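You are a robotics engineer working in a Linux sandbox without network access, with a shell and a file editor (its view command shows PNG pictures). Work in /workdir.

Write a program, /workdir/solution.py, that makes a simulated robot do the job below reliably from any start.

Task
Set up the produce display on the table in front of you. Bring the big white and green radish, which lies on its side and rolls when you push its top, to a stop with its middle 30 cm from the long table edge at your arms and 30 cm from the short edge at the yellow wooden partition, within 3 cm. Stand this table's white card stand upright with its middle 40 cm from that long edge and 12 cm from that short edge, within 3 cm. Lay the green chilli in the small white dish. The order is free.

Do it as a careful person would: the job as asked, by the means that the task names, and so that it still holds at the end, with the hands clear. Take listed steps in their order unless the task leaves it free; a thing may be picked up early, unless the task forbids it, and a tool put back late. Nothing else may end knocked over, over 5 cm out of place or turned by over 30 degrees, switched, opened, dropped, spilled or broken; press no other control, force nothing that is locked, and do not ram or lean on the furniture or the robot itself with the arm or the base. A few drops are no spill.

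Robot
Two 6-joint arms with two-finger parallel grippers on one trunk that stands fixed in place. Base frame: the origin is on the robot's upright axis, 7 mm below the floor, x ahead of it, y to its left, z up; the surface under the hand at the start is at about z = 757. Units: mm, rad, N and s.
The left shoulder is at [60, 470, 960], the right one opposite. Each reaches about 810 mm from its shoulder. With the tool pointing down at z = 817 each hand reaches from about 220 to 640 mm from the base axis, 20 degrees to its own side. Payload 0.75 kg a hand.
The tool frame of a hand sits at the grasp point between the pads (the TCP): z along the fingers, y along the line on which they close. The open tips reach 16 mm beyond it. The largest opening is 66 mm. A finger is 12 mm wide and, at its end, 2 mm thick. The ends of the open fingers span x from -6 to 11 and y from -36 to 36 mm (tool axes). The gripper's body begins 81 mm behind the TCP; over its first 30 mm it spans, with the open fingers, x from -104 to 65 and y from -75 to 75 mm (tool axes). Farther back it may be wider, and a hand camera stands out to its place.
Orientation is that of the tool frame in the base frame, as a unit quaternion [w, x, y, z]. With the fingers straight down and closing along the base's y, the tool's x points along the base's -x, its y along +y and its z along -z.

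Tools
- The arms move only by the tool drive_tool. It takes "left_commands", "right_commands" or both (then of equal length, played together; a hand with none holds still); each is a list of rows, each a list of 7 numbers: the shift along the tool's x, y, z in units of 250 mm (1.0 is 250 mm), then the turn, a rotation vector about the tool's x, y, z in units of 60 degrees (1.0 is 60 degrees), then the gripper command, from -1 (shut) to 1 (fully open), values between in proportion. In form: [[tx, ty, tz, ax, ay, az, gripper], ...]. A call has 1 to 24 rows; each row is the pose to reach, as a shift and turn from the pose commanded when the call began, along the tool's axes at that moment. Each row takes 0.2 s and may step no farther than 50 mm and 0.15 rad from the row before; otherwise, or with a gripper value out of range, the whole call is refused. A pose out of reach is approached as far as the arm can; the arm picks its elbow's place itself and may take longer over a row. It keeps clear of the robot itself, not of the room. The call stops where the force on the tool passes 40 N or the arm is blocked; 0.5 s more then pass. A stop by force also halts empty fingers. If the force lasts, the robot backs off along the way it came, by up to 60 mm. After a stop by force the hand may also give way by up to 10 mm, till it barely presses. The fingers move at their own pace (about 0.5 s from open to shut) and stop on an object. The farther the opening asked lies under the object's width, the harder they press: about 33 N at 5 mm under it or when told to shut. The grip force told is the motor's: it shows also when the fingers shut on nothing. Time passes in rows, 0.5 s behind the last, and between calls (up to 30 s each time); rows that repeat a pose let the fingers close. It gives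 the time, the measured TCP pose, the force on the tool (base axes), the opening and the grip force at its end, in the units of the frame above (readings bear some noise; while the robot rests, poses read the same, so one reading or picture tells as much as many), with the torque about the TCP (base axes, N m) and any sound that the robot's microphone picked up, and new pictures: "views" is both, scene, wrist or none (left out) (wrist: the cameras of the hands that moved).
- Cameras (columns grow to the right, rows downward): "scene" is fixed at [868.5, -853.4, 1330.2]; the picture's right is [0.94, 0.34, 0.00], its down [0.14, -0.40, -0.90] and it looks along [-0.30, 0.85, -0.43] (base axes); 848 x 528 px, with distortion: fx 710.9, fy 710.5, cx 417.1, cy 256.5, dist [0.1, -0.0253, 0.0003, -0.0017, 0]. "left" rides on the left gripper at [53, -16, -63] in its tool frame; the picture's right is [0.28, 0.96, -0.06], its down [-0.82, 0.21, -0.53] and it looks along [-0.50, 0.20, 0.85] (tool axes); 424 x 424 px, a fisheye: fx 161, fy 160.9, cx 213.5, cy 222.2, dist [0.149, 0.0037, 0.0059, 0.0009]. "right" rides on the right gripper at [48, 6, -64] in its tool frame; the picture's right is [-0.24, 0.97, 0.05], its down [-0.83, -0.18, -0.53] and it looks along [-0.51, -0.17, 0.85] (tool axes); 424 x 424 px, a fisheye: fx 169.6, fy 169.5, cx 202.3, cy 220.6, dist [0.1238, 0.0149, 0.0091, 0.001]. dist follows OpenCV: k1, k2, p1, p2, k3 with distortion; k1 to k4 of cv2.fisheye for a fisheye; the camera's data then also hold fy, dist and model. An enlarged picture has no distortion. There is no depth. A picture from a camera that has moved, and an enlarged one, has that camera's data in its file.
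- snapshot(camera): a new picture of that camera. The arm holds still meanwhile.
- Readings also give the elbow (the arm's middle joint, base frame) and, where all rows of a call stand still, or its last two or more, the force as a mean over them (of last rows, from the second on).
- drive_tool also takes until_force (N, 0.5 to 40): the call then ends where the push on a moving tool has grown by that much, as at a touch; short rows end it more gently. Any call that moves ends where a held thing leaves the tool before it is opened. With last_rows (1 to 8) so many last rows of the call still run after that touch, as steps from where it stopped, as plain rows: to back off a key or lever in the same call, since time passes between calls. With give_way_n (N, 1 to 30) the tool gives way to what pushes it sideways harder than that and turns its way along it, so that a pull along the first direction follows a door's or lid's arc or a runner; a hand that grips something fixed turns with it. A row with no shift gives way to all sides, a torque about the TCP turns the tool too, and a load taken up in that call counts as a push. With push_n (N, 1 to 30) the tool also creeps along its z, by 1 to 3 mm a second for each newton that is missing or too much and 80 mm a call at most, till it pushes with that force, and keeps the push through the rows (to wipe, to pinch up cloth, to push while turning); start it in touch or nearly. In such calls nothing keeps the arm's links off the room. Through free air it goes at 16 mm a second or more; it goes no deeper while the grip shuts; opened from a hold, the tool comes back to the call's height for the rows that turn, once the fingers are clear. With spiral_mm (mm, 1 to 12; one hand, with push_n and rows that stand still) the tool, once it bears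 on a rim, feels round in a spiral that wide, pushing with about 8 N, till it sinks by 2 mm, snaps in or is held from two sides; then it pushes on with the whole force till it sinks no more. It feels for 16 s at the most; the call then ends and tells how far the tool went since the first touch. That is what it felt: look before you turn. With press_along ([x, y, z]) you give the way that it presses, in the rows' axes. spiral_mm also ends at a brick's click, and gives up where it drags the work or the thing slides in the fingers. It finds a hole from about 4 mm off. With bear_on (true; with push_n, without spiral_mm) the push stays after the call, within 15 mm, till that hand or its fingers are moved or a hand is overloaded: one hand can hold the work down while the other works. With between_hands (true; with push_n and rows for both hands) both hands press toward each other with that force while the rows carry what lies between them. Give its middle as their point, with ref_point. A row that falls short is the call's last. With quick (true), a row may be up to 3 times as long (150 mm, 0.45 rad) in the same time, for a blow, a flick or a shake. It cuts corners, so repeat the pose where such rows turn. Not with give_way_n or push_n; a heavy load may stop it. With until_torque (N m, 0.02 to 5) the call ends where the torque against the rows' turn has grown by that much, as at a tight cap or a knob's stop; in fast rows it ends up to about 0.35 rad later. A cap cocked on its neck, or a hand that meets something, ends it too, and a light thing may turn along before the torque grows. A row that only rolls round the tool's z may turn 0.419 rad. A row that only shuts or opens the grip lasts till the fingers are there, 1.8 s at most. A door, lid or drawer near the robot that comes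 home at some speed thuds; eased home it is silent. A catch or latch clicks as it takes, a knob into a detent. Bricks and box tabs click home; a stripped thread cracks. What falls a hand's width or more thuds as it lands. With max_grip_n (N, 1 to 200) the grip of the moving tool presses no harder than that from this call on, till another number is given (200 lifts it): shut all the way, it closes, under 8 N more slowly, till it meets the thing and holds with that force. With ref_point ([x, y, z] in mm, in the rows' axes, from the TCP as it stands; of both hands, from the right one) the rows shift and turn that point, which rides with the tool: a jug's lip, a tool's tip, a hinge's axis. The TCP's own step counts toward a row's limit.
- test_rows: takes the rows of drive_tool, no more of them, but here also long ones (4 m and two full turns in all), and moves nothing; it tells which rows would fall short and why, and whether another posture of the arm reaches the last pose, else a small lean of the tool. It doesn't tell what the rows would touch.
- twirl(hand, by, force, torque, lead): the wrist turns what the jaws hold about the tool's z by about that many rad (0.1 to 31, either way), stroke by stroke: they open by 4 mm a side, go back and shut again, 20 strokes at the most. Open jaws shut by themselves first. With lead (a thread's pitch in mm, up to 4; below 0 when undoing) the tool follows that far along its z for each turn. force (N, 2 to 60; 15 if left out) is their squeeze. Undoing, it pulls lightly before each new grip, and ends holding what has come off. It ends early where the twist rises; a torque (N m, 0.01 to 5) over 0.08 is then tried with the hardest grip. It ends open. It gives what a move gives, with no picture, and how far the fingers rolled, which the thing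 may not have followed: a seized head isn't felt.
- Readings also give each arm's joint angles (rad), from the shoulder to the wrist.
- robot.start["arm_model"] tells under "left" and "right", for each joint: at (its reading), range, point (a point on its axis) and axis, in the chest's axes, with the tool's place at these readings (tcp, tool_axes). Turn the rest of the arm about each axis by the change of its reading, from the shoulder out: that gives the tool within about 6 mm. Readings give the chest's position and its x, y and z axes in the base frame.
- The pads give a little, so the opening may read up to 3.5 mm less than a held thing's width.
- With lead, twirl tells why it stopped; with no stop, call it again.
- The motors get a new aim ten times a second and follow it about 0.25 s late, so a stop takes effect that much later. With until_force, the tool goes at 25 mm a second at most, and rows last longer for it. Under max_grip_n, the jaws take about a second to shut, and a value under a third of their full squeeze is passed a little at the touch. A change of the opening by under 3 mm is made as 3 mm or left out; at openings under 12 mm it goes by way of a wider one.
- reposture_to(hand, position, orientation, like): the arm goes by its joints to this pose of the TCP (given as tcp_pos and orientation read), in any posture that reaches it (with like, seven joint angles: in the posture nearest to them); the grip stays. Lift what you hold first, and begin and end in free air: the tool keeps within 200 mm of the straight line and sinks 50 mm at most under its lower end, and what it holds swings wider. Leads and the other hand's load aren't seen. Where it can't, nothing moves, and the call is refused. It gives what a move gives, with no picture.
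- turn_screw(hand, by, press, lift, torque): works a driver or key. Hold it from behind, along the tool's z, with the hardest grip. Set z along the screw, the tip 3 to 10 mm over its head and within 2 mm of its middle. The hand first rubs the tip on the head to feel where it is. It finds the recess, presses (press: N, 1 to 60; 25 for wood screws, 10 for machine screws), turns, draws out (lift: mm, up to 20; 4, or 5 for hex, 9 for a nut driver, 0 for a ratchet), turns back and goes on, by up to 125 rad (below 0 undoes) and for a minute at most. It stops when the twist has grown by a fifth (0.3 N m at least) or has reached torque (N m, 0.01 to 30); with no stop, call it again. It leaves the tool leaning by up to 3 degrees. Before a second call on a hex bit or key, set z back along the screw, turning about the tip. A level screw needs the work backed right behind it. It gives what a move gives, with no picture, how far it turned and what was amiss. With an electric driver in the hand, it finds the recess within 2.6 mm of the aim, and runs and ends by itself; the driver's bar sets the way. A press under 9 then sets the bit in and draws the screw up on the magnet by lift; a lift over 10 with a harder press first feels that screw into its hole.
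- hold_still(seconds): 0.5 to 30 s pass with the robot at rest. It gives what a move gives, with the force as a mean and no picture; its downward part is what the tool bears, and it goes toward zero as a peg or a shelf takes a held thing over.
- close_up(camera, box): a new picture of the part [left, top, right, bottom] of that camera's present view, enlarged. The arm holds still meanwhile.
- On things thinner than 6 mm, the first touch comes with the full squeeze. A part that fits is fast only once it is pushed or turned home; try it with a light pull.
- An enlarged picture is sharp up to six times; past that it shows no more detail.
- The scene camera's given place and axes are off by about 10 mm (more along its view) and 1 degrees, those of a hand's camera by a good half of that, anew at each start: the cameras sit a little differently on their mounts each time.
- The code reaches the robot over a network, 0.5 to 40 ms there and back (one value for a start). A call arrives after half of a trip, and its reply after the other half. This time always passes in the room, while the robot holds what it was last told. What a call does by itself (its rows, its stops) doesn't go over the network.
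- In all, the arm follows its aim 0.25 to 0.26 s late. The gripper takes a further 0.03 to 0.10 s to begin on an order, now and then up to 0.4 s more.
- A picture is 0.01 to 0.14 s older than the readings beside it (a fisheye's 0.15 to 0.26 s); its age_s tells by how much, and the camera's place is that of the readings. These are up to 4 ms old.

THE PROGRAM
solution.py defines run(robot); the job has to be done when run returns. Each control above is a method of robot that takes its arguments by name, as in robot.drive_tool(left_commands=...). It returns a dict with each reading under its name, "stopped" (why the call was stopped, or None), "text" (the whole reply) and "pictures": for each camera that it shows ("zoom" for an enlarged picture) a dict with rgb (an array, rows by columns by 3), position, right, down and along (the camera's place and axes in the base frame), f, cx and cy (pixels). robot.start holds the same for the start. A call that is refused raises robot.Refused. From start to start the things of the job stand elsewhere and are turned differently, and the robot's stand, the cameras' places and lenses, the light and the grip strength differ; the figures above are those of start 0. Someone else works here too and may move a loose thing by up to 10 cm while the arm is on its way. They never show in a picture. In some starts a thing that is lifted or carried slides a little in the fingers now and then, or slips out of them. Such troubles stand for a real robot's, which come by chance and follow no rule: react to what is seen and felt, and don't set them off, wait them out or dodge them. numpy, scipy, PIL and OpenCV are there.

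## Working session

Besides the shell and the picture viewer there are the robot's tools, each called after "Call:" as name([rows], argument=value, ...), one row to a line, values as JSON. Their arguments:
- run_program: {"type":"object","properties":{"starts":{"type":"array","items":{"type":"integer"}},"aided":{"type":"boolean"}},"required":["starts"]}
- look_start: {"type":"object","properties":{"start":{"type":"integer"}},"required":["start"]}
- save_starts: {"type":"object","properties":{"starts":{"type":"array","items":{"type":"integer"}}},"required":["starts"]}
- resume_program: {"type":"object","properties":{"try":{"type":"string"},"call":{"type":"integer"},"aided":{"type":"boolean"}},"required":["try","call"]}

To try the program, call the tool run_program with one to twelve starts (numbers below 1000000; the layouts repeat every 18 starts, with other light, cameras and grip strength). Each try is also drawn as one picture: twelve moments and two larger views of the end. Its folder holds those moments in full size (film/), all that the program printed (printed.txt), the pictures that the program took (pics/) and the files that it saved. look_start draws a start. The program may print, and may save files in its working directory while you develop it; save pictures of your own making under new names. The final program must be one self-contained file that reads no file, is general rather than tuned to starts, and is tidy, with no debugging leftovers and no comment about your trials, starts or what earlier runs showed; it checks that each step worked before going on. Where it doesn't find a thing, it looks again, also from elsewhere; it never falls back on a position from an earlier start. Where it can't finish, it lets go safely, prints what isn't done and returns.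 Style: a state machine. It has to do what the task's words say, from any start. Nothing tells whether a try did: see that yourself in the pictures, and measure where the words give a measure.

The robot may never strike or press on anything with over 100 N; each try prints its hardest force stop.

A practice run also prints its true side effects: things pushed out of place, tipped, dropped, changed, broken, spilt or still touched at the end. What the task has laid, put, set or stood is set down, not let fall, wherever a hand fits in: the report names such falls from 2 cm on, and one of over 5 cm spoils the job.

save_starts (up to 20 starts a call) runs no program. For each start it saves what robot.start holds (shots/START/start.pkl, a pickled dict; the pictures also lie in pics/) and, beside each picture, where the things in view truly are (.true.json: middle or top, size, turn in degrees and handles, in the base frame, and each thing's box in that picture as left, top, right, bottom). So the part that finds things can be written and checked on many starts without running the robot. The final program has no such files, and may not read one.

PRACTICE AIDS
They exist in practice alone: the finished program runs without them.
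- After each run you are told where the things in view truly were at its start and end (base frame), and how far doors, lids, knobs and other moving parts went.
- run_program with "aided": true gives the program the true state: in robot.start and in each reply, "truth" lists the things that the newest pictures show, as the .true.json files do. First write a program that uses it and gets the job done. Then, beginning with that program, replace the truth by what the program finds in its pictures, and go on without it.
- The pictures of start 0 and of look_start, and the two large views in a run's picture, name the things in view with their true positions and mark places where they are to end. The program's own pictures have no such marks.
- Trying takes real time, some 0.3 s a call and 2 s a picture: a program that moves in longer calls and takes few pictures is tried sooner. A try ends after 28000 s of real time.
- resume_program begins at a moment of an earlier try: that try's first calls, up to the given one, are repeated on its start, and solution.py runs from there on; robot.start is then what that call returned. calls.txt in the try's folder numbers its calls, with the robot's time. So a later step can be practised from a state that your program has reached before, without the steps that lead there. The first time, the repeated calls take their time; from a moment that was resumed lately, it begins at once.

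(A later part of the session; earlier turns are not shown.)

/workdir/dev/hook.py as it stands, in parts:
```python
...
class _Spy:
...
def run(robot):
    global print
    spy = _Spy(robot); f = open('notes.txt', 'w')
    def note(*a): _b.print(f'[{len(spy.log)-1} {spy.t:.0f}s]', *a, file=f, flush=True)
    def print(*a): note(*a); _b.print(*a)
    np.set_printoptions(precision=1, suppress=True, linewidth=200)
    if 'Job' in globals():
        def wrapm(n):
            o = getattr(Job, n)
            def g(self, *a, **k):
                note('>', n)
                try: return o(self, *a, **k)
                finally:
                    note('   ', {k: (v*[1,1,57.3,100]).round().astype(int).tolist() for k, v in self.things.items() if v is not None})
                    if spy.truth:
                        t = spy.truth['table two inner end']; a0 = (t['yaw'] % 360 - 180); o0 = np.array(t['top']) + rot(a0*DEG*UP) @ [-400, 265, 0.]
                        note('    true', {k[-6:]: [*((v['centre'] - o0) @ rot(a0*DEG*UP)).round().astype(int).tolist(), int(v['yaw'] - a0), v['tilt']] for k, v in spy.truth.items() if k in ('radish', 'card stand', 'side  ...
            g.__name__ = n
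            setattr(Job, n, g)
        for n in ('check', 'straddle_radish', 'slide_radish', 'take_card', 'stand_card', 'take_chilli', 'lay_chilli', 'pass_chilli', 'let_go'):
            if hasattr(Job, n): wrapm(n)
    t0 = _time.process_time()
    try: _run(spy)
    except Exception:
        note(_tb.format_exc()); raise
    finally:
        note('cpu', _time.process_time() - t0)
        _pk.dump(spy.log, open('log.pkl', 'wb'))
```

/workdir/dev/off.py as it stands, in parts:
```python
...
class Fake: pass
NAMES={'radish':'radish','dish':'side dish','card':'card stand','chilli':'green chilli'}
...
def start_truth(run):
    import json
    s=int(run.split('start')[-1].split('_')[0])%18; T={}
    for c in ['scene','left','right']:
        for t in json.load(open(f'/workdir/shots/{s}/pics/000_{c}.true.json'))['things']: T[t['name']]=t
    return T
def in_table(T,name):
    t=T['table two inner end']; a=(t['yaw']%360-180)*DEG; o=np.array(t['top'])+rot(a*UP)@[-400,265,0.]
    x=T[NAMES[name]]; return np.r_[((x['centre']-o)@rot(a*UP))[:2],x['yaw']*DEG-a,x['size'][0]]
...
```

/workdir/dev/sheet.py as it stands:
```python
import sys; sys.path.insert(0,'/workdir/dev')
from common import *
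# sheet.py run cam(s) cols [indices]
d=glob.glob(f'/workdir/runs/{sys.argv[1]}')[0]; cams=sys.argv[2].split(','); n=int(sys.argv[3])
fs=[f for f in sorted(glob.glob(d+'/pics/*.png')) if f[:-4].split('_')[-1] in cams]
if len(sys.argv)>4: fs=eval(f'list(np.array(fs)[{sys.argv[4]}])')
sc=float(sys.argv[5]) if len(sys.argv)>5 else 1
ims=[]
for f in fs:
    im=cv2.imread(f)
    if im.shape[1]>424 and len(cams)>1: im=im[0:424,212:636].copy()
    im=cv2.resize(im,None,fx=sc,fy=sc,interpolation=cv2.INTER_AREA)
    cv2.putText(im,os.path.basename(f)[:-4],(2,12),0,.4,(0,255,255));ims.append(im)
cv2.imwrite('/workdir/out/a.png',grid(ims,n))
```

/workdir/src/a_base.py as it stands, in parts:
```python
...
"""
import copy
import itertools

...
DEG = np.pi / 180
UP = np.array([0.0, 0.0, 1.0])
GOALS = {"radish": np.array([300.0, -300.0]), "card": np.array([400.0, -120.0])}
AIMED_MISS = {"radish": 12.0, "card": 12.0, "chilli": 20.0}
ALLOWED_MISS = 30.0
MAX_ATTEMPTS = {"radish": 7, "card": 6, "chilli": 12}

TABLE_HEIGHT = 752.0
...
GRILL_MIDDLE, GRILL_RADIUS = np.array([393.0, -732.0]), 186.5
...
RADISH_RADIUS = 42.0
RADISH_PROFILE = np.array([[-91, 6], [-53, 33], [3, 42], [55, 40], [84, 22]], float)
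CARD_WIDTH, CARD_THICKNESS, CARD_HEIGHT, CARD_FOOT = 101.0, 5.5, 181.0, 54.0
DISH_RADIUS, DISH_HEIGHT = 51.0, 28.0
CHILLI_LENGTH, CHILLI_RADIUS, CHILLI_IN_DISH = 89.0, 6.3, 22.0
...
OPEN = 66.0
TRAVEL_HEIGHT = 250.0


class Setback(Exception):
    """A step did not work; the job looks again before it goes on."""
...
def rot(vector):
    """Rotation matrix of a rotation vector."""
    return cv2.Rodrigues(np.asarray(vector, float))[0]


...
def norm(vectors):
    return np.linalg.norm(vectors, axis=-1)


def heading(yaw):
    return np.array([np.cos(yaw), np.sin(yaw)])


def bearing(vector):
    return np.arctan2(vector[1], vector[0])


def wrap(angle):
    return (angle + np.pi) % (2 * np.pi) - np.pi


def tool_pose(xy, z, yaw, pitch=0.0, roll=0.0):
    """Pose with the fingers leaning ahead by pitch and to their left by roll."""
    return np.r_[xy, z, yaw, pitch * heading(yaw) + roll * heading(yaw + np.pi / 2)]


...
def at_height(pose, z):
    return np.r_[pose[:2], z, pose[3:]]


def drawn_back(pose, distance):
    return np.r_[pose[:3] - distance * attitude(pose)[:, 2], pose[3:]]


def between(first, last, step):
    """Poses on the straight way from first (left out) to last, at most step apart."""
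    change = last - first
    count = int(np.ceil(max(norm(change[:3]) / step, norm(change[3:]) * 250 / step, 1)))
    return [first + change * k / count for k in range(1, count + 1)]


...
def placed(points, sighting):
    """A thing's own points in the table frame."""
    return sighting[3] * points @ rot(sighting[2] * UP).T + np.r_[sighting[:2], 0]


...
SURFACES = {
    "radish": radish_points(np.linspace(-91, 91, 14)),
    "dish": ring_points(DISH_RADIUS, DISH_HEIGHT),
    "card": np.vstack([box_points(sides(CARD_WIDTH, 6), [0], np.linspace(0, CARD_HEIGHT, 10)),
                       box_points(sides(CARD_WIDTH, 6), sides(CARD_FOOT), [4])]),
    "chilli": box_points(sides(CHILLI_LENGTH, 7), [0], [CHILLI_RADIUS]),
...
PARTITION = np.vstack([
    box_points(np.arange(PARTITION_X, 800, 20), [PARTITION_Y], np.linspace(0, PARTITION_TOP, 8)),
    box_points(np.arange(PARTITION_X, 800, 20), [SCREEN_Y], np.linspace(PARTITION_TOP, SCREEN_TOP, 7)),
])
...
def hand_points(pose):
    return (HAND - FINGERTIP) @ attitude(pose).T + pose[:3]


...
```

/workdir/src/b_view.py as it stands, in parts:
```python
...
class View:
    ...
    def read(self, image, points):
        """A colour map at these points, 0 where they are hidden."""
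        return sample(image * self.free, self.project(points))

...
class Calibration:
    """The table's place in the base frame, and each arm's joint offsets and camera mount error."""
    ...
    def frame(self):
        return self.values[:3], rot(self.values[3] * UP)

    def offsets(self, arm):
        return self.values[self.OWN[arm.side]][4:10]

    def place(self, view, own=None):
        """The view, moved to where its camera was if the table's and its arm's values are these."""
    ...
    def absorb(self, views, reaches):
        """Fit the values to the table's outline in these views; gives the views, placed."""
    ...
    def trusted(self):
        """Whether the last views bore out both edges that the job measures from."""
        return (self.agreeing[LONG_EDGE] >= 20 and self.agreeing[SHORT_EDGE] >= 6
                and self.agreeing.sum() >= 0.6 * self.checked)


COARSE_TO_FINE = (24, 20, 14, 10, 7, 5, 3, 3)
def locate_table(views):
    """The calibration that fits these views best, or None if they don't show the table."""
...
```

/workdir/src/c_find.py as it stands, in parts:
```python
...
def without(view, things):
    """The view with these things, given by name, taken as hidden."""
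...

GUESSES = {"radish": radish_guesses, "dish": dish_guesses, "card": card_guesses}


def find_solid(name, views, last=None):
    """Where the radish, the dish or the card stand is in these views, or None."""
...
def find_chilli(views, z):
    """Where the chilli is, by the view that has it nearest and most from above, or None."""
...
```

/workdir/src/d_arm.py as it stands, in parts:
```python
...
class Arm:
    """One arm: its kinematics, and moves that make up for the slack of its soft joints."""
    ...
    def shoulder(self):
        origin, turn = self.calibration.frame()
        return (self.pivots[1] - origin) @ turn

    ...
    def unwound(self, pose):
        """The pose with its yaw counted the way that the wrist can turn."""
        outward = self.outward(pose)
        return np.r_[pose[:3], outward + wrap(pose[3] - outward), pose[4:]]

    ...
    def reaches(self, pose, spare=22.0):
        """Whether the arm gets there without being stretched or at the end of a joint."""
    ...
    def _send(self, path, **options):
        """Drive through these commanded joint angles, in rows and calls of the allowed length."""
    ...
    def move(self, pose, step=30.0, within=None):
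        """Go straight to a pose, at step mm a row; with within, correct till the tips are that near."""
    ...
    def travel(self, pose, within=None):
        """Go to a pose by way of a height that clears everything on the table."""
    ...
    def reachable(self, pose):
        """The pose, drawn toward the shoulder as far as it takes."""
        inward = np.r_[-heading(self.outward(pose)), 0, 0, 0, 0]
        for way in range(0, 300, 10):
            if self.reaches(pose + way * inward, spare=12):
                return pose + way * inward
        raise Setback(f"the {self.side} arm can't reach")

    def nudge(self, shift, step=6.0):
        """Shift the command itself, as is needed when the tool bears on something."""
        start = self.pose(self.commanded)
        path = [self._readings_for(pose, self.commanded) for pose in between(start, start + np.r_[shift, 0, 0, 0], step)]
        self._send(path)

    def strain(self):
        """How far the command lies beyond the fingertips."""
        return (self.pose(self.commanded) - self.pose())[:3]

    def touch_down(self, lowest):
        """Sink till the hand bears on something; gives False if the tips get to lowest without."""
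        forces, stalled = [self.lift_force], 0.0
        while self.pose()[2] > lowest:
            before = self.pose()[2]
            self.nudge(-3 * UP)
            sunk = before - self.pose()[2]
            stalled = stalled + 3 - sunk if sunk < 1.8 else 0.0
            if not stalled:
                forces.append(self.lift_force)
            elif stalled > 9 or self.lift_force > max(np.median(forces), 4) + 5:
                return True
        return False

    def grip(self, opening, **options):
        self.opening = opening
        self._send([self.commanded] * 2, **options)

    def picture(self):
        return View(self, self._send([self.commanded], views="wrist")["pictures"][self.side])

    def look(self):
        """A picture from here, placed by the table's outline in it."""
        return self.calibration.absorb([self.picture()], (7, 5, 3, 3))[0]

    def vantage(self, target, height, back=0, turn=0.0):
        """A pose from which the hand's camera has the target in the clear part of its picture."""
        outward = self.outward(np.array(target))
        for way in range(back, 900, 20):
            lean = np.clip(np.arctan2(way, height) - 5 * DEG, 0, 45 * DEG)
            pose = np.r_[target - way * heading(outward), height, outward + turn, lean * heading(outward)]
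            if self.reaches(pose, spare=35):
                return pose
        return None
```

View /workdir/out/a.png

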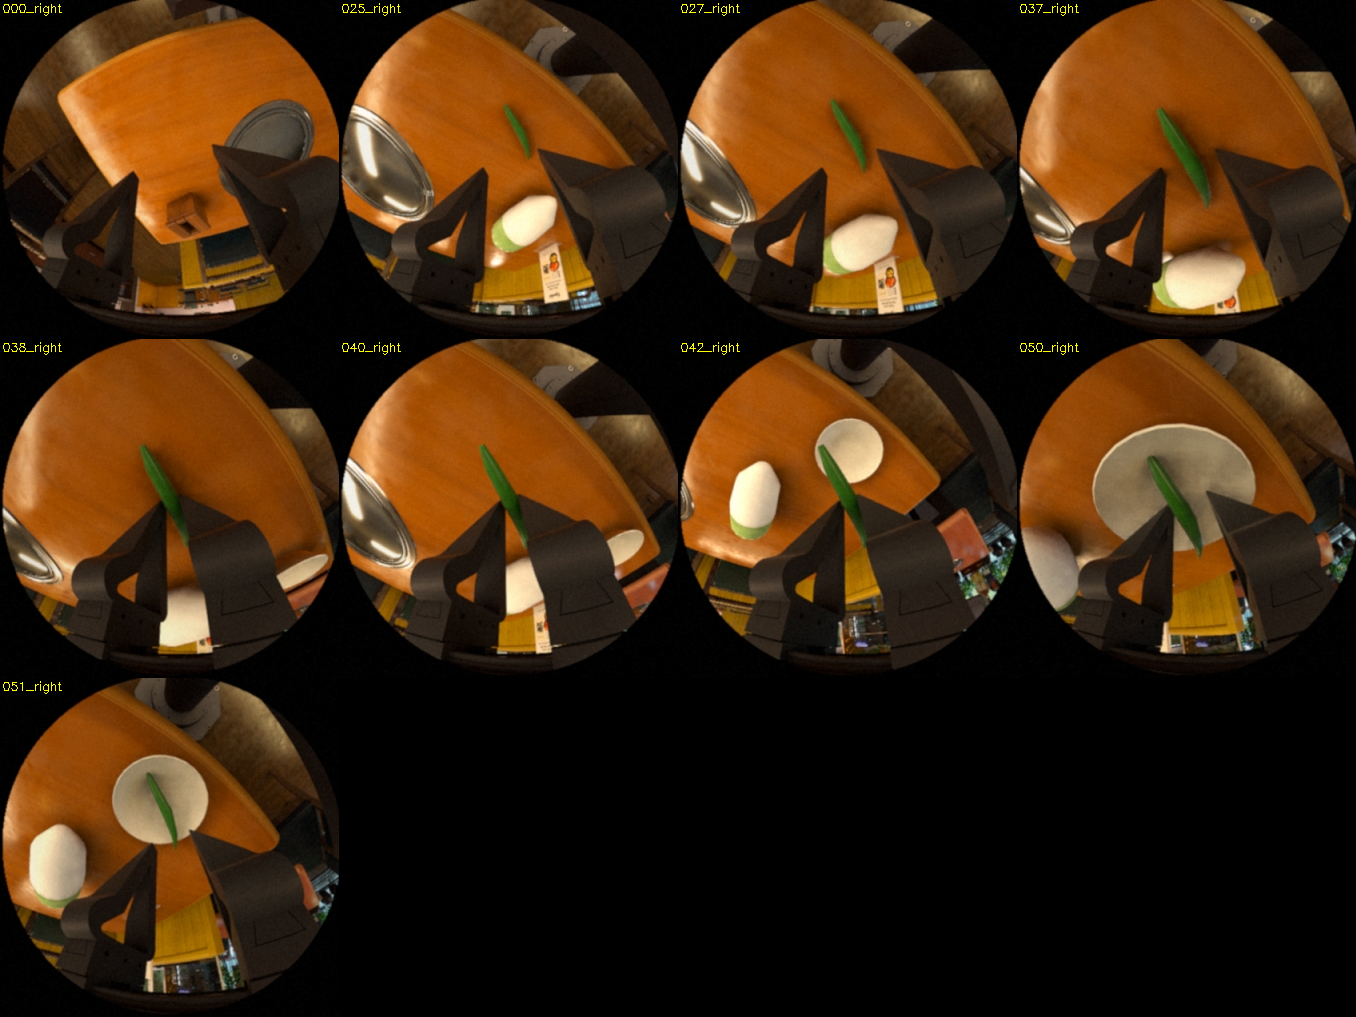

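```bash
cd /workdir && cat > src/e_plan.py <<'E'

# ---------------------------------------------------------------- planning

Plan = collections.namedtuple("Plan", "cost arm grasp end detour")


def radish_grasps(radish):
    """Costs and poses with the open fingers astride the radish's top: it is too thick to grip."""
    for along, flip, pitch, roll in itertools.product((5, -15), (0, np.pi), (-15, 0, 10, 20, 28, 35), range(-18, 19, 6)):
        radius = radish[3] * np.interp(along, *RADISH_PROFILE.T)
        rise, yaw = np.sqrt(max(radius ** 2 - (OPEN / 2) ** 2, 0)), radish[2] + flip
        xy = radish[:2] + along * heading(radish[2]) - rise * np.sin(roll * DEG) * heading(yaw + np.pi / 2)
        z = radish[3] * RADISH_RADIUS + rise * np.cos(roll * DEG)
        yield 5 - along + pitch ** 2 / 40 + roll ** 2 / 5, tool_pose(xy, z, yaw, pitch * DEG, roll * DEG)


def card_grasps(card):
    """Costs and poses with the fingers on both faces of the card, near its top."""
    for short, flip, pitch in itertools.product((0, 12, 25), (0, np.pi), range(20, 76, 5)):
        yaw = card[2] + flip
        yield (2 * short + (pitch - 30) ** 2 / 30,
               tool_pose(card[:2] - short * heading(yaw), card[3] * CARD_HEIGHT - 34, yaw, pitch * DEG))


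def chilli_grasps(chilli):
    """Costs and poses with the fingers on both sides of the chilli, at carrying height."""
    for flip, pitch, roll in itertools.product((0, np.pi), (-20, -10, 0, 10, 20, 28), (-12, -6, 0, 6, 12)):
        yield (pitch ** 2 / 30 + roll ** 2 / 5,
               tool_pose(chilli[:2], CARRY_HEIGHT, chilli[2] + flip, pitch * DEG, roll * DEG))


def way_between(arm, first, last, detour, step):
    """Poses from first (left out) to last on a bow that bulges to the left by detour."""
    poses = np.array(between(arm.unwound(first), arm.unwound(last), step))
    bulge = detour * np.sin(np.linspace(0, np.pi, len(poses) + 1)[1:])
    poses[:, :2] += np.outer(bulge, heading(bearing(last - first) + np.pi / 2))
    return poses


def plan_transfer(arms, thing, surface, grasps, ends, obstacles):
    """The cheapest way to bring a thing to one of the ends (costs and sightings), or None."""
    tree, points = cKDTree(obstacles), placed(surface, thing)

    def crowding(grasp, poses):
        load = (points - grasp[:3]) @ rot(grasp[3] * UP)
        gaps = [tree.query(np.vstack([hand_points(pose), load @ rot(-pose[3] * UP) + pose[:3]]))[0].min()
                for pose in (grasp, *poses)]
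        near_edge = max(0, EDGE_MARGIN - poses[:, 0].min())
        return np.sum(np.maximum(0, 35 - np.array(gaps)) ** 2) / 10 + 3 * near_edge

    options = [(grasp_cost + end_cost + norm(end[:2] - arm.shoulder()[:2]) / 20, arm, grasp, end)
               for (grasp_cost, grasp), arm in itertools.product(grasps, arms) if arm.reaches(grasp)
               for end_cost, end in ends]
    best = None
    for cost, arm, grasp, end in sorted(options, key=lambda option: option[0]):
        if best and cost >= best.cost:
            break
        last = carried(grasp, thing, end)
        cost += 5 * abs(arm.unwound(last)[3] - arm.unwound(grasp)[3])
        for detour in (0, 40, -40, 80, -80, 130, -130):
            if best and cost + abs(detour) / 10 >= best.cost or not arm.reaches(last):
                break
            poses = way_between(arm, grasp, last, detour, 30)
            total = cost + abs(detour) / 10 + crowding(grasp, poses)
            if (not best or total < best.cost) and all(arm.reaches(pose, spare=12) for pose in poses):
                best = Plan(total, arm, grasp, end, detour)
    return best

E
cat > src/f_job.py <<'E'

# ---------------------------------------------------------------- the job

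# Where the hands look from before the table is known: x, y (mirrored for the right hand) and height.
FIRST_LOOKS = ((300, 200, 350), (330, 330, 400), (380, 150, 400), (250, 420, 330))
# Later looks: hand, the place looked at, height, how far to stay back, and the turn of the wrist.
CALIBRATION_LOOKS = (("left", (110, -140), 230, 0, 70), ("left", (110, -140), 280, 0, -40),
                     ("right", (90, -480), 230, 0, -70), ("right", (120, -350), 280, 0, 40))
USUAL_LOOKS = (("left", (170, -220), 330, 0, 30), ("left", (430, -110), 300, 180, 0),
               ("right", (150, -500), 330, 0, -20), ("right", (430, -110), 300, 260, 0))
FURTHER_LOOKS = (("left", (110, -140), 280, 0, -40), ("left", (380, -260), 320, 100, 40),
                 ("right", (120, -350), 280, 0, 40), ("right", (220, -700), 300, 0, 20))
PARKING, MIDWAY = np.array([280, 500]), np.array([320, 0])
MIRROR = {"left": np.array([1, 1]), "right": np.array([1, -1])}


class Job:
    """The state machine: each state is a method that returns the next state."""

    def __init__(self, robot):
        self.robot = robot
        self.arms = {side: Arm(robot, side) for side in MIRROR}
        self.arm, self.plan, self.dish_goal = None, None, False
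        self.out = set(self.arms.values())
        self.views = []
        self.things = dict.fromkeys(SURFACES)
        self.attempts = collections.Counter()
        self.floor = 0.0
        self.adopt(Calibration())

    def run(self):
        state = self.find_table
        while state:
            try:
                state = state()
            except (Setback, self.robot.Refused) as trouble:
                print(f"{state.__name__}: {trouble}")
                self.attempts["setbacks"] += 1
                state = self.let_go

    # ------------------------------------------------------------ helpers

    def adopt(self, calibration):
        self.calibration = calibration
        for arm in self.arms.values():
            arm.calibration = calibration

    def park(self, arm):
        arm.travel(tool_pose(self.calibration.on_table(PARKING * MIRROR[arm.side]), 340, -self.calibration.values[3]))
        self.out.discard(arm)

    def use(self, arm):
        """Make this the only arm over the table."""
        for other in self.out - {arm}:
            self.park(other)
        self.arm, self.out = arm, {arm}
        return arm

    def pictures(self, looks):
        """Take these looks, first those of the arm that is out."""
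        views = []
        for side, target, height, back, turn in sorted(looks, key=lambda look: self.arms[look[0]] is not self.arm):
            pose = self.arms[side].vantage(target, height, back, turn * DEG)
            if pose is not None:
                self.use(self.arms[side]).travel(pose)
                views.append(self.arm.picture())
        return views

    def miss(self, name):
        """How far a thing was last seen from where it belongs; infinite if that isn't known."""
        thing, goal = self.things[name], GOALS.get(name, self.things["dish"])
        return np.inf if thing is None or goal is None else norm(thing[:2] - goal[:2])

    def plan_for(self, name, grasps, ends, arms=None, spared=None):
        obstacles = [placed(SURFACES[other], sighting) for other, sighting in self.things.items()
                     if other not in (name, spared) and sighting is not None]
        return plan_transfer(arms or self.arms.values(), self.things[name], SURFACES[name], grasps, ends,
                             np.vstack([PARTITION, *obstacles]))

    def plan_to_mark(self, name, grasps):
        thing = self.things[name]
        return self.plan_for(name, grasps(thing), [(0, np.r_[GOALS[name], thing[2:]])])

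    def plan_chilli(self, grasps, arms=None):
        """Into the dish if one arm can do that, else to a spot where the other arm can take over."""
        ends = [(0, np.r_[self.things["dish"][:2], yaw, 1]) for yaw in self.things["chilli"][2] + np.arange(0, 360, 20) * DEG]
        plan = self.plan_for("chilli", grasps, ends, arms, spared="dish")
        self.dish_goal = plan is not None
        if plan:
            return plan
        ends = []
        for shift in itertools.product(range(-30, 121, 30), range(-90, 91, 30)):
            xy, ahead = self.calibration.on_table(MIDWAY + shift), -self.calibration.values[3]
            if (xy[0] > EDGE_MARGIN and norm(xy - GRILL_MIDDLE) > GRILL_RADIUS + 70
                    and all(arm.reaches(tool_pose(xy, 0, ahead, 10 * DEG)) for arm in self.arms.values())):
                ends += [(norm(np.array(shift)) / 5, np.r_[xy, ahead + flip, 1]) for flip in (0, np.pi)]
        return self.plan_for("chilli", grasps, ends, arms)

    def approach(self, name, plan, opening, distances):
        """Near the planned grasp, looking at each distance; gives False if the thing has gone elsewhere."""
        if plan is None:
            raise Setback(f"no arm reaches the {name}")
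        arm, grasp = self.use(plan.arm), plan.grasp
        arm.opening = opening
        for distance in distances:
            go = arm.travel if distance == distances[0] else arm.move
            go(arm.reachable(drawn_back(grasp, distance)))
            before = self.things[name]
            seen = find_again(name, arm.look(), self.things)
            if seen is None:
                raise Setback(f"the {name} isn't where it was")
            self.things[name], grasp = seen, carried(grasp, before, seen)
            if norm(seen[:2] - before[:2]) > 20 or abs(seen[2] - before[2]) > 15 * DEG:
                return False
        self.plan = plan._replace(grasp=grasp)
        return True

    def planned_way(self, name, z, step):
        first = at_height(self.plan.grasp, z)
        return way_between(self.arm, first, carried(first, self.things[name], self.plan.end), self.plan.detour, step)

    def carry(self, name, poses):
        """Go through these poses slowly, making sure at each that the thing is still held."""
        for pose in poses:
            self.arm.move(pose, step=8)
            if not self.arm.holds():
                raise Setback(f"the {name} slipped out")

    # ------------------------------------------------------------ states

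    def find_table(self):
        if self.attempts["table"] == len(FIRST_LOOKS):
            return self.finish
        *xy, height = FIRST_LOOKS[self.attempts["table"]]
        self.attempts["table"] += 1
        self.adopt(Calibration())
        self.views, self.out = [], set(self.arms.values())
        for side, arm in self.arms.items():
            arm.travel(tool_pose(xy * MIRROR[side], height, 0))
            self.views.append(arm.picture())
        calibration = locate_table(self.views)
        if calibration is None:
            return self.find_table
        self.adopt(calibration)
        return self.calibrate

    def calibrate(self):
        views = self.views + self.pictures(CALIBRATION_LOOKS + USUAL_LOOKS)
        calibration = Calibration(self.calibration.values[[0, 1, 3]])
        calibration.absorb(views, COARSE_TO_FINE)
        if not calibration.trusted():
            return self.find_table
        self.adopt(calibration)
        self.views = None
        return self.check

    def check(self):
        """Find all things anew, and go on with the first that isn't in its place."""
        views, self.things = [], dict.fromkeys(SURFACES)
        for looks in (USUAL_LOOKS, FURTHER_LOOKS):
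            views += self.calibration.absorb(self.pictures(looks), (7, 5, 3, 3))
            self.things = find_things(views)
            if all(sighting is not None for sighting in self.things.values()):
                break
        for name, state in (("radish", self.straddle_radish), ("card", self.take_card), ("chilli", self.take_chilli)):
            if AIMED_MISS[name] < self.miss(name) < np.inf and self.attempts[name] < MAX_ATTEMPTS[name]:
                self.attempts[name] += 1
                return state
        return self.finish

    def straddle_radish(self):
        if not self.approach("radish", self.plan_to_mark("radish", radish_grasps), OPEN, (130, 60)):
            return self.check
        arm, grasp = self.arm, self.plan.grasp
        arm.move(at_height(grasp, grasp[2] + 35), step=15, within=3)
        arm.move(at_height(grasp, grasp[2] + 12), step=8)
        if not arm.touch_down(grasp[2] - 22):
            raise Setback("the fingers didn't meet the radish")
        arm.nudge(-8 * UP)
        if arm.pose()[2] > grasp[2] + 12:
            raise Setback("the fingers aren't astride the radish")
        return self.slide_radish

    def slide_radish(self):
        arm, height = self.arm, self.arm.pose()[2]
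        way = self.planned_way("radish", height, 20)
        for pose in (*way, way[-1], way[-1]):
            lack = pose[:2] - arm.pose()[:2]
            if norm(lack) > 60 or abs(arm.pose()[2] - height) > 18:
                raise Setback("the radish doesn't follow")
            arm.nudge(np.r_[lack, 0])
        arm.ease()
        arm.move(at_height(arm.pose(), height + 45), step=6)
        return self.check

    def take_card(self):
        if not self.approach("card", self.plan_to_mark("card", card_grasps), OPEN, (130, 75)):
            return self.check
        self.arm.move(self.plan.grasp, step=12, within=3)
        self.arm.grip(0, max_grip_n=15)
        if not self.arm.holds():
            raise Setback("the fingers shut beside the card")
        return self.stand_card

    def stand_card(self):
        arm, start = self.arm, self.arm.pose()
        self.carry("card", [at_height(start, start[2] + 12), *self.planned_way("card", start[2] + 12, 25)])
        arm.touch_down(start[2] - 3)
        arm.ease()
        arm.grip(20)
        arm.grip(OPEN)
        arm.move(arm.reachable(drawn_back(arm.pose(), 90)), step=12)
        return self.check

    def take_chilli(self):
        plan = self.plan_chilli(list(chilli_grasps(self.things["chilli"])))
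        if not self.approach("chilli", plan, 44, (90, 15)):
            return self.check
        arm, grasp = self.arm, self.plan.grasp
        arm.move(grasp, step=12, within=3)
        arm.move(at_height(grasp, 15), step=8)
        if self.miss("chilli") > DISH_RADIUS:
            if not arm.touch_down(-20):
                raise Setback("the fingers didn't meet the table")
            self.floor = arm.pose()[2]
            arm.lift_off()
        arm.grip(0, max_grip_n=6)
        if not arm.holds():
            raise Setback("the fingers shut beside the chilli")
        self.carry("chilli", [at_height(arm.pose(), self.floor + CARRY_HEIGHT)])
        return self.carry_chilli

    def carry_chilli(self):
        self.carry("chilli", self.planned_way("chilli", self.floor + CARRY_HEIGHT, 45))
        return self.lay_chilli if self.dish_goal else self.pass_chilli

    def pass_chilli(self):
        arm = self.arm
        arm.look()
        arm.move(at_height(arm.pose(), self.floor + 12), step=8)
        arm.touch_down(self.floor + 4)
        arm.grip(44)
        arm.move(at_height(arm.pose(), 60), step=10)
        return self.check

    def lay_chilli(self):
        arm, view = self.arm, self.arm.look()
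        dish = find_again("dish", view, self.things)
        if dish is None:
            raise Setback("the dish isn't where it was")
        here = arm.pose()
        self.things.update(dish=dish, chilli=np.r_[here[[0, 1, 3]], 1])
        if self.miss("chilli") > 20:
            self.plan = self.plan_chilli([(0, here)], [arm])
            if self.plan is None:
                raise Setback("the dish is out of reach")
            return self.carry_chilli
        over = carried(here, self.things["chilli"], np.r_[dish[:2], here[3]])
        arm.move(at_height(over, self.floor + CARRY_HEIGHT), step=8, within=2.5)
        self.carry("chilli", [at_height(over, self.floor + z) for z in (28, 20)])
        arm.look()
        arm.grip(40)
        arm.move(at_height(arm.pose(), 70), step=8)
        return self.check

    def let_go(self):
        """Set down what is held, open the hand and take it clear."""
        arm = self.arm
        if arm and arm.pose()[2] < TRAVEL_HEIGHT - 20:
            with contextlib.suppress(Setback, self.robot.Refused):
                if arm.holds():
                    arm.touch_down(self.floor + 4)
                arm.ease()
            with contextlib.suppress(Setback, self.robot.Refused):
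                arm.grip(max(arm.opening, 44))
                arm.move(arm.reachable(at_height(arm.pose(), arm.pose()[2] + 60)), step=10)
        if self.attempts["setbacks"] > MAX_SETBACKS:
            return self.finish
        return self.check if self.views is None else self.find_table

    def finish(self):
        for arm in list(self.out):
            with contextlib.suppress(Setback, self.robot.Refused):
                self.park(arm)
        for name in AIMED_MISS:
            miss = self.miss(name)
            if miss == np.inf:
                print(f"Not done: the {name} or its place wasn't found.")
            else:
                print(f"{'Done' if miss < ALLOWED_MISS else 'Not done'}: the {name} is {miss:.0f} mm from its place.")


def run(robot):
    Job(robot).run()
E
python3 - <<'E'
import re
p='/workdir/src/a_base.py'; s=open(p).read()
s=s.replace("import copy\n","import collections\nimport contextlib\nimport copy\n")
s=s.replace('MAX_ATTEMPTS = {"radish": 7, "card": 6, "chilli": 12}\n','MAX_ATTEMPTS = {"radish": 7, "card": 7, "chilli": 12}\nMAX_SETBACKS = 25\n')
s=s.replace("TRAVEL_HEIGHT = 250.0\n","TRAVEL_HEIGHT, CARRY_HEIGHT, EDGE_MARGIN = 250.0, 38.0, 65.0\n")
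s=s.replace('''def between(first''','''def carried(pose, old, new):
    """The pose that keeps its place on a thing as that goes from one sighting to another."""
    turn = new[2] - old[2]
    flat = rot(turn * UP)[:2, :2]
    return np.r_[new[:2] + flat @ (pose[:2] - old[:2]), pose[2], pose[3] + turn, flat @ pose[4:]]


def between(first''')
open(p,'w').write(s)
p='/workdir/src/b_view.py'; s=open(p).read()
s=s.replace('''    def offsets(self, arm):''','''    def on_table(self, xy):
        """A place given in the base frame, in the table frame."""
        origin, turn = self.frame()
        return (xy - origin[:2]) @ turn[:2, :2]

    def offsets(self, arm):''')
open(p,'w').write(s)
p='/workdir/src/c_find.py'; s=open(p).read()
s=s.rstrip('\n')+'''


def find_thing(name, views, things):
    """Where a thing is in these views, or None; things holds what is known so far."""
    views = [without(view, {other: things[other] for other in HIDDEN_BY[name]}) for view in views]
    if name != "chilli":
        return find_solid(name, views, things[name])
    chilli, dish = find_chilli(views, CHILLI_IN_DISH), things["dish"]
    if chilli is not None and dish is not None and norm(chilli[:2] - dish[:2]) < DISH_RADIUS:
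        return chilli
    return find_chilli(views, CHILLI_RADIUS)


def find_things(views):
    things = dict.fromkeys(HIDDEN_BY)
    for name in things:
        things[name] = find_thing(name, views, things)
    return things


def find_again(name, view, things):
    """A known thing in a new view, with its yaw counted on from the known one; or None."""
    seen, yaw = find_thing(name, [view], things), things[name][2]
    if seen is not None:
        ways = 1 if name == "radish" else 2
        seen[2] = yaw + wrap(ways * (seen[2] - yaw)) / ways
    return seen

'''
s=s.replace('''"card": card_guesses}
''','''"card": card_guesses}
HIDDEN_BY = {"radish": (), "dish": ("radish",), "card": ("radish", "dish"), "chilli": ("radish",)}
''')
open(p,'w').write(s)
p='/workdir/src/d_arm.py'; s=open(p).read()
a=s.index('    def strain(self)'); b=s.index('    def touch_down')
s=s[:a]+'''    def ease(self):
        """Take the strain out of the joints, so that the hand doesn't spring when it comes free."""
        self._send([self.joints - np.clip(0, self.lag_rising, self.lag_falling)] * 2)

'''+s[b:]
a=s.index('    def grip(self'); b=s.index('    def picture')
s=s[:a]+'''    def lift_off(self):
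        """Raise the tips just off what they bear on."""
        start = self.pose()[2]
        self.ease()
        for _ in range(15):
            if self.pose()[2] > start + 1:
                break
            self.nudge(2.5 * UP)

    def grip(self, opening, **options):
        """Order this opening and wait till the fingers rest."""
        self.opening = opening
        for _ in range(5):
            before = self.width
            self._send([self.commanded] * 2, **options)
            if abs(self.width - before) < 0.5 or abs(self.width - opening) < 1.5:
                break

    def holds(self):
        return self.opening == 0 and 2 < self.width < 24

'''+s[b:]
a=s.index('    def look(self'); b=s.index('    def vantage')
s=s[:a]+'''    def look(self):
        """A picture from here, placed in the table frame."""
        return self.calibration.place(self.picture())

'''+s[b:]
open(p,'w').write(s)
p='/workdir/dev/hook.py'; s=open(p).read()
s=s.replace("'take_chilli', ","'take_chilli', 'carry_chilli', ")
open(p,'w').write(s)
E
cat > dev/t2.py <<'E'
exec(open('/workdir/dev/off.py').read())
rng=np.random.default_rng(int(sys.argv[2]) if len(sys.argv)>2 else 0); J=float(sys.argv[1]) if len(sys.argv)>1 else 0
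for s in range(18):
    T=start_truth(f'start{s}'); r=Fake(); r.start=pickle.load(open(f'/workdir/shots/{s}/start.pkl','rb'))
    t=T['table two inner end']; a=(t['yaw']%360-180)*DEG; o=np.array(t['top'])+rot(a*UP)@[-400+6.5,265+3.5,0.]
    j=Job(r); c=Calibration([o[0],o[1],a]); c.values[2]=o[2]; j.adopt(c)
    j.things={n:np.r_[in_table(T,n)[:2]-[6.5,3.5],wrap(in_table(T,n)[2]),1.0] for n in NAMES}
    out=[s]
    for n in ('radish','card','chilli'):
        t0=time.time(); j.things[n][:2]+=J*heading(rng.uniform(0,7))
        p=j.plan_chilli(list(chilli_grasps(j.things[n]))) if n=='chilli' else j.plan_to_mark(n,globals()[n+'_grasps'])
        if p is None: out+=['|',n,'NONE',j.things[n][:2]]; continue
        g=p.grasp; out+=['|',p.arm.side[0],'c%d'%p.cost,'yaw%d'%(p.arm.unwound(g)[3]/DEG),'p%d'%round(g[4:]@heading(g[3])/DEG),'r%d'%round(g[4:]@heading(g[3]+np.pi/2)/DEG),'o%d'%norm(g[:2]-j.things[n][:2]),'d%d'%p.detour,'%.1fs'%(time.time()-t0)]
        j.things[n]=p.end.copy()
        if n=='chilli' and not j.dish_goal:
            t0=time.time();q=j.plan_chilli(list(chilli_grasps(j.things[n]))); out+=['relay',p.end[:2].round(),q.arm.side[0],j.dish_goal,'c%d'%q.cost,'%.1fs'%(time.time()-t0)]
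    print(*out)
E
python3 dev/t2.py
```

```text
0 | l c59 yaw0 p28 r-6 o5 d0 0.2s | l c33 yaw6 p35 r0 o0 d0 0.1s | r c33 yaw-4 p0 r0 o0 d0 0.4s relay [  90. -338.] l True c20 0.1s
1 | l c59 yaw4 p28 r-6 o5 d0 0.2s | l c32 yaw5 p30 r0 o0 d0 0.1s | r c45 yaw59 p0 r0 o0 d0 0.3s relay [  91. -364.] l True c19 0.1s
2 | l c27 yaw-9 p0 r0 o5 d0 0.2s | l c27 yaw-2 p30 r0 o0 d0 0.1s | r c32 yaw-66 p0 r0 o0 d0 0.4s relay [ 104. -419.] l True c17 0.2s
3 | r c21 yaw0 p0 r0 o5 d0 0.2s | r c31 yaw6 p30 r0 o0 d0 0.1s | r c32 yaw122 p0 r0 o0 d80 0.3s
4 | l c59 yaw0 p28 r-6 o5 d0 0.2s | l c31 yaw5 p30 r0 o0 d0 0.1s | l c46 yaw-58 p28 r0 o0 d0 0.1s
5 | l c71 yaw0 p35 r-6 o5 d0 0.1s | l c34 yaw6 p35 r0 o0 d0 0.1s | r c34 yaw58 p10 r0 o0 d0 0.1s
6 | l c44 yaw-180 p-15 r6 o5 d0 0.2s | l c31 yaw6 p30 r0 o0 d0 0.1s | r c40 yaw29 p0 r0 o0 d-40 0.4s relay [  86. -379.] l True c17 0.1s
7 | r c59 yaw6 p28 r6 o5 d0 0.2s | l c27 yaw18 p30 r0 o0 d0 0.0s | r c30 yaw36 p0 r0 o0 d0 0.3s relay [ 146. -338.] l True c17 0.1s
8 | l c102 yaw-166 p-15 r18 o9 d0 0.1s | l c39 yaw5 p45 r0 o0 d0 0.0s | r c37 yaw48 p0 r0 o0 d0 0.3s relay [  87. -394.] l True c18 0.1s
9 | l c58 yaw8 p28 r-6 o5 d0 0.2s | l c31 yaw9 p30 r0 o0 d0 0.1s | r c42 yaw13 p0 r0 o0 d0 0.3s relay [  87. -381.] l True c41 1.7s
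10 | l c32 yaw0 p10 r0 o5 d0 0.1s | l c29 yaw6 p30 r0 o0 d0 0.1s | r c30 yaw132 p0 r0 o0 d0 0.3s relay [  87. -396.] l True c19 0.1s
11 | l c49 yaw9 p20 r-6 o5 d0 0.2s | l c32 yaw6 p35 r0 o0 d0 0.0s | r c58 yaw-21 p-20 r6 o0 d0 0.2s
12 | l c32 yaw15 p10 r0 o5 d0 0.2s | l c28 yaw6 p30 r0 o0 d0 0.1s | r c28 yaw190 p0 r0 o0 d0 0.5s relay [  79. -384.] l True c16 0.2s
13 | r c44 yaw180 p-15 r-6 o5 d0 0.4s | l c33 yaw6 p35 r0 o0 d0 0.1s | l c34 yaw-58 p20 r0 o0 d0 0.2s
14 | l c32 yaw0 p10 r0 o5 d0 0.4s | l c27 yaw6 p30 r0 o0 d0 0.1s | r c32 yaw114 p0 r0 o0 d0 0.4s relay [ 141. -333.] l True c17 0.2s
15 | l c44 yaw-180 p-15 r6 o5 d0 0.2s | l c30 yaw6 p30 r0 o0 d0 0.1s | r c50 yaw149 p-20 r0 o0 d0 0.2s
16 | l c44 yaw-176 p-15 r6 o5 d0 0.2s | l c52 yaw18 p55 r0 o0 d0 0.0s | r c61 yaw94 p28 r0 o0 d0 0.3s
17 | l c36 yaw-192 p-15 r0 o5 d0 0.4s | l c37 yaw6 p40 r0 o0 d0 0.1s | r c35 yaw29 p0 r0 o0 d0 0.4s relay [  73. -476.] l True c17 0.2s
```

```bash
cd /workdir && sed -i 's/(-15, 0, 10, 20, 28, 35), range(-18, 19, 6)/range(-30, 31, 10), range(-18, 19, 6)/' src/e_plan.py && cat src/*.py dev/hook.py > solution.py && python3 -c "import solution"
```

```text
(no output)
```

Call:
run_program(starts=[0,5,8], aided=true)

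```text
start 0: the program ran to its end; ended at 318 s after 206 calls; force stops 0; side effects: none; picture: runs/010_start0/film.png
truly, at the start (base frame, mm): radish middle [486.0, 0.0, 797.0], turned 0.0 degrees; table two inner end top [653.0, 70.0, 757.0], turned -180.0 degrees; card stand middle [701.0, 283.0, 849.0], turned 6.0 degrees; green chilli middle [334.0, -313.0, 763.0], turned -4.0 degrees; side dish middle [360.0, 193.0, 770.0], turned 143.0 degrees
truly, at the end (base frame, mm): radish middle [566.0, 39.0, 797.0], turned -1.0 degrees; table two inner end top [653.0, 70.0, 757.0], turned -180.0 degrees; card stand middle [657.0, 220.0, 849.0], turned 7.0 degrees; green chilli middle [370.0, 194.0, 782.0], turned 1.0 degrees; side dish middle [360.0, 193.0, 770.0], turned 144.0 degrees
Done: the radish is 6 mm from its place.
Done: the card is 1 mm from its place.
Done: the chilli is 11 mm from its place.

start 5: the program ran to its end; ended at 254 s after 156 calls; force stops 0; side effects: none; picture: runs/010_start5/film.png
truly, at the start (base frame, mm): radish middle [492.0, -41.0, 799.0], turned -5.0 degrees; table two inner end top [641.0, 32.0, 754.0], turned 175.0 degrees; card stand middle [689.0, 251.0, 847.0], turned 1.0 degrees; green chilli middle [332.0, -141.0, 761.0], turned 54.0 degrees; side dish middle [332.0, 82.0, 769.0], turned 106.0 degrees; tissue box middle [672.0, -764.0, 803.0], turned 11.0 degrees; grill cover middle [600.0, -431.0, 764.0], turned 175.0 degrees
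truly, at the end (base frame, mm): radish middle [539.0, 9.0, 799.0], turned -6.0 degrees; table two inner end top [641.0, 32.0, 754.0], turned 175.0 degrees; card stand middle [655.0, 179.0, 847.0], turned 1.0 degrees; green chilli middle [339.0, 97.0, 781.0], turned 57.0 degrees; side dish middle [333.0, 84.0, 769.0], turned 106.0 degrees
Done: the radish is 6 mm from its place.
Done: the card is 5 mm from its place.
Done: the chilli is 13 mm from its place.

start 8: the program ran to its end; ended at 316 s after 203 calls; force stops 0; side effects: none; picture: runs/010_start8/film.png
truly, at the start (base frame, mm): radish middle [469.0, -60.0, 794.0], turned 13.0 degrees; table two inner end top [659.0, 120.0, 753.0], turned 179.0 degrees; card stand middle [730.0, 257.0, 839.0], turned 5.0 degrees; green chilli middle [409.0, -220.0, 759.0], turned -132.0 degrees; side dish middle [334.0, 225.0, 766.0], turned 110.0 degrees
truly, at the end (base frame, mm): radish middle [558.0, 90.0, 794.0], turned 12.0 degrees; table two inner end top [659.0, 120.0, 753.0], turned 179.0 degrees; card stand middle [671.0, 265.0, 839.0], turned 9.0 degrees; green chilli middle [344.0, 224.0, 777.0], turned 180.0 degrees; side dish middle [334.0, 225.0, 766.0], turned 111.0 degrees
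Done: the radish is 7 mm from its place.
Done: the card is 6 mm from its place.
Done: the chilli is 16 mm from its place.
```

```bash
cd /workdir && cat runs/010_start0/notes.txt && python3 dev/sheet.py 010_start0 left,right 7 "slice(12,60)" 0.6
```

```text
[27 53s] > check
[36 72s]     {'radish': [225, -336, 0, 102], 'dish': [102, -144, -1, 104], 'card': [444, -58, 6, 102], 'chilli': [69, -645, -4, 100]}
[36 72s]     true {'radish': [233, -335, 40, 0, 0], ' stand': [448, -52, 92, 6, 0], 'chilli': [81, -648, 6, -4, 0], 'e dish': [107, -142, 13, 143, 0]}
[36 72s] > straddle_radish
[55 92s]     {'radish': [219, -338, -1, 100], 'dish': [102, -144, -1, 104], 'card': [444, -58, 6, 102], 'chilli': [69, -645, -4, 100]}
[55 92s]     true {'radish': [235, -336, 40, 0, 0], ' stand': [448, -52, 92, 6, 0], 'chilli': [81, -648, 6, -4, 0], 'e dish': [107, -142, 13, 143, 0]}
[55 92s] > slide_radish
[64 104s]     {'radish': [219, -338, -1, 100], 'dish': [102, -144, -1, 104], 'card': [444, -58, 6, 102], 'chilli': [69, -645, -4, 100]}
[64 104s]     true {'radish': [313, -296, 40, -1, 0], ' stand': [448, -52, 92, 6, 0], 'chilli': [81, -648, 6, -4, 0], 'e dish': [107, -142, 13, 143, 0]}
[64 104s] > check
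[74 122s]     {'radish': [306, -299, -1, 101], 'dish': [102, -144, -7, 104], 'card': [443, -58, 6, 102], 'chilli': [68, -646, -4, 100]}
[74 122s]     true {'radish': [313, -296, 40, -1, 0], ' stand': [448, -52, 92, 6, 0], 'chilli': [81, -648, 6, -4, 0], 'e dish': [107, -142, 13, 143, 0]}
[74 122s] > take_card
[82 142s]     {'radish': [306, -299, -1, 101], 'dish': [102, -144, -7, 104], 'card': [443, -60, 5, 102], 'chilli': [68, -646, -4, 100]}
[82 142s]     true {'radish': [313, -296, 40, -1, 0], ' stand': [448, -53, 92, 6, 0], 'chilli': [81, -648, 6, -4, 0], 'e dish': [107, -142, 13, 143, 0]}
[82 142s] > stand_card
[99 160s]     {'radish': [306, -299, -1, 101], 'dish': [102, -144, -7, 104], 'card': [443, -60, 5, 102], 'chilli': [68, -646, -4, 100]}
[99 160s]     true {'radish': [313, -296, 40, -1, 0], ' stand': [404, -115, 92, 7, 0], 'chilli': [81, -648, 6, -4, 0], 'e dish': [107, -142, 13, 143, 0]}
[99 160s] > check
[109 178s]     {'radish': [305, -299, -1, 101], 'dish': [102, -144, -2, 104], 'card': [399, -120, 6, 102], 'chilli': [68, -645, -4, 100]}
[109 178s]     true {'radish': [313, -296, 40, -1, 0], ' stand': [404, -115, 92, 7, 0], 'chilli': [81, -648, 6, -4, 0], 'e dish': [107, -142, 13, 143, 0]}
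[109 178s] > take_chilli
[130 205s]     {'radish': [305, -299, -1, 101], 'dish': [102, -144, -2, 104], 'card': [399, -120, 6, 102], 'chilli': [70, -643, -4, 100]}
[130 205s]     true {'radish': [313, -296, 40, -1, 0], ' stand': [404, -115, 92, 7, 0], 'chilli': [78, -647, 37, -4, 1], 'e dish': [107, -142, 13, 143, 0]}
[130 205s] > carry_chilli
[137 219s]     {'radish': [305, -299, -1, 101], 'dish': [102, -144, -2, 104], 'card': [399, -120, 6, 102], 'chilli': [70, -643, -4, 100]}
[137 219s]     true {'radish': [313, -296, 40, -1, 0], ' stand': [404, -115, 92, 7, 0], 'chilli': [103, -337, 38, 0, 1], 'e dish': [107, -142, 13, 143, 0]}
[137 219s] > pass_chilli
[145 227s]     {'radish': [305, -299, -1, 101], 'dish': [102, -144, -2, 104], 'card': [399, -120, 6, 102], 'chilli': [70, -643, -4, 100]}
[145 227s]     true {'radish': [313, -296, 40, -1, 0], ' stand': [404, -115, 92, 7, 0], 'chilli': [103, -336, 6, 0, 0], 'e dish': [107, -142, 13, 143, 0]}
[145 227s] > check
[155 247s]     {'radish': [306, -298, -1, 101], 'dish': [102, -144, -8, 104], 'card': [399, -120, 6, 102], 'chilli': [93, -337, 1, 100]}
[155 247s]     true {'radish': [313, -296, 40, -1, 0], ' stand': [404, -115, 92, 7, 0], 'chilli': [103, -336, 6, 0, 0], 'e dish': [107, -142, 13, 143, 0]}
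[155 247s] > take_chilli
[183 278s]     {'radish': [306, -298, -1, 101], 'dish': [102, -144, -8, 104], 'card': [399, -120, 6, 102], 'chilli': [93, -336, -1, 100]}
[183 278s]     true {'radish': [313, -296, 40, -1, 0], ' stand': [404, -115, 92, 7, 0], 'chilli': [103, -330, 33, -1, 0], 'e dish': [107, -142, 13, 143, 0]}
[183 278s] > carry_chilli
[188 287s]     {'radish': [306, -298, -1, 101], 'dish': [102, -144, -8, 104], 'card': [399, -120, 6, 102], 'chilli': [93, -336, -1, 100]}
[188 287s]     true {'radish': [313, -296, 40, -1, 0], ' stand': [404, -115, 92, 7, 0], 'chilli': [112, -145, 40, 1, 2], 'e dish': [107, -142, 13, 143, 0]}
[188 287s] > lay_chilli
[195 295s]     {'radish': [306, -298, -1, 101], 'dish': [103, -142, -5, 102], 'card': [399, -120, 6, 102], 'chilli': [102, -144, 0, 100]}
[195 295s]     true {'radish': [313, -296, 40, -1, 0], ' stand': [404, -115, 92, 7, 0], 'chilli': [117, -141, 25, 1, 14], 'e dish': [107, -142, 13, 144, 0]}
[195 295s] > check
[205 312s]     {'radish': [305, -298, -1, 101], 'dish': [102, -144, 2, 103], 'card': [399, -120, 6, 102], 'chilli': [113, -142, 1, 100]}
[205 312s]     true {'radish': [313, -296, 40, -1, 0], ' stand': [404, -115, 92, 7, 0], 'chilli': [117, -141, 25, 1, 14], 'e dish': [107, -142, 13, 144, 0]}
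[206 318s] Done: the radish is 6 mm from its place.
[206 318s] Done: the card is 1 mm from its place.
[206 318s] Done: the chilli is 11 mm from its place.
[206 318s] cpu 17.27896128
```

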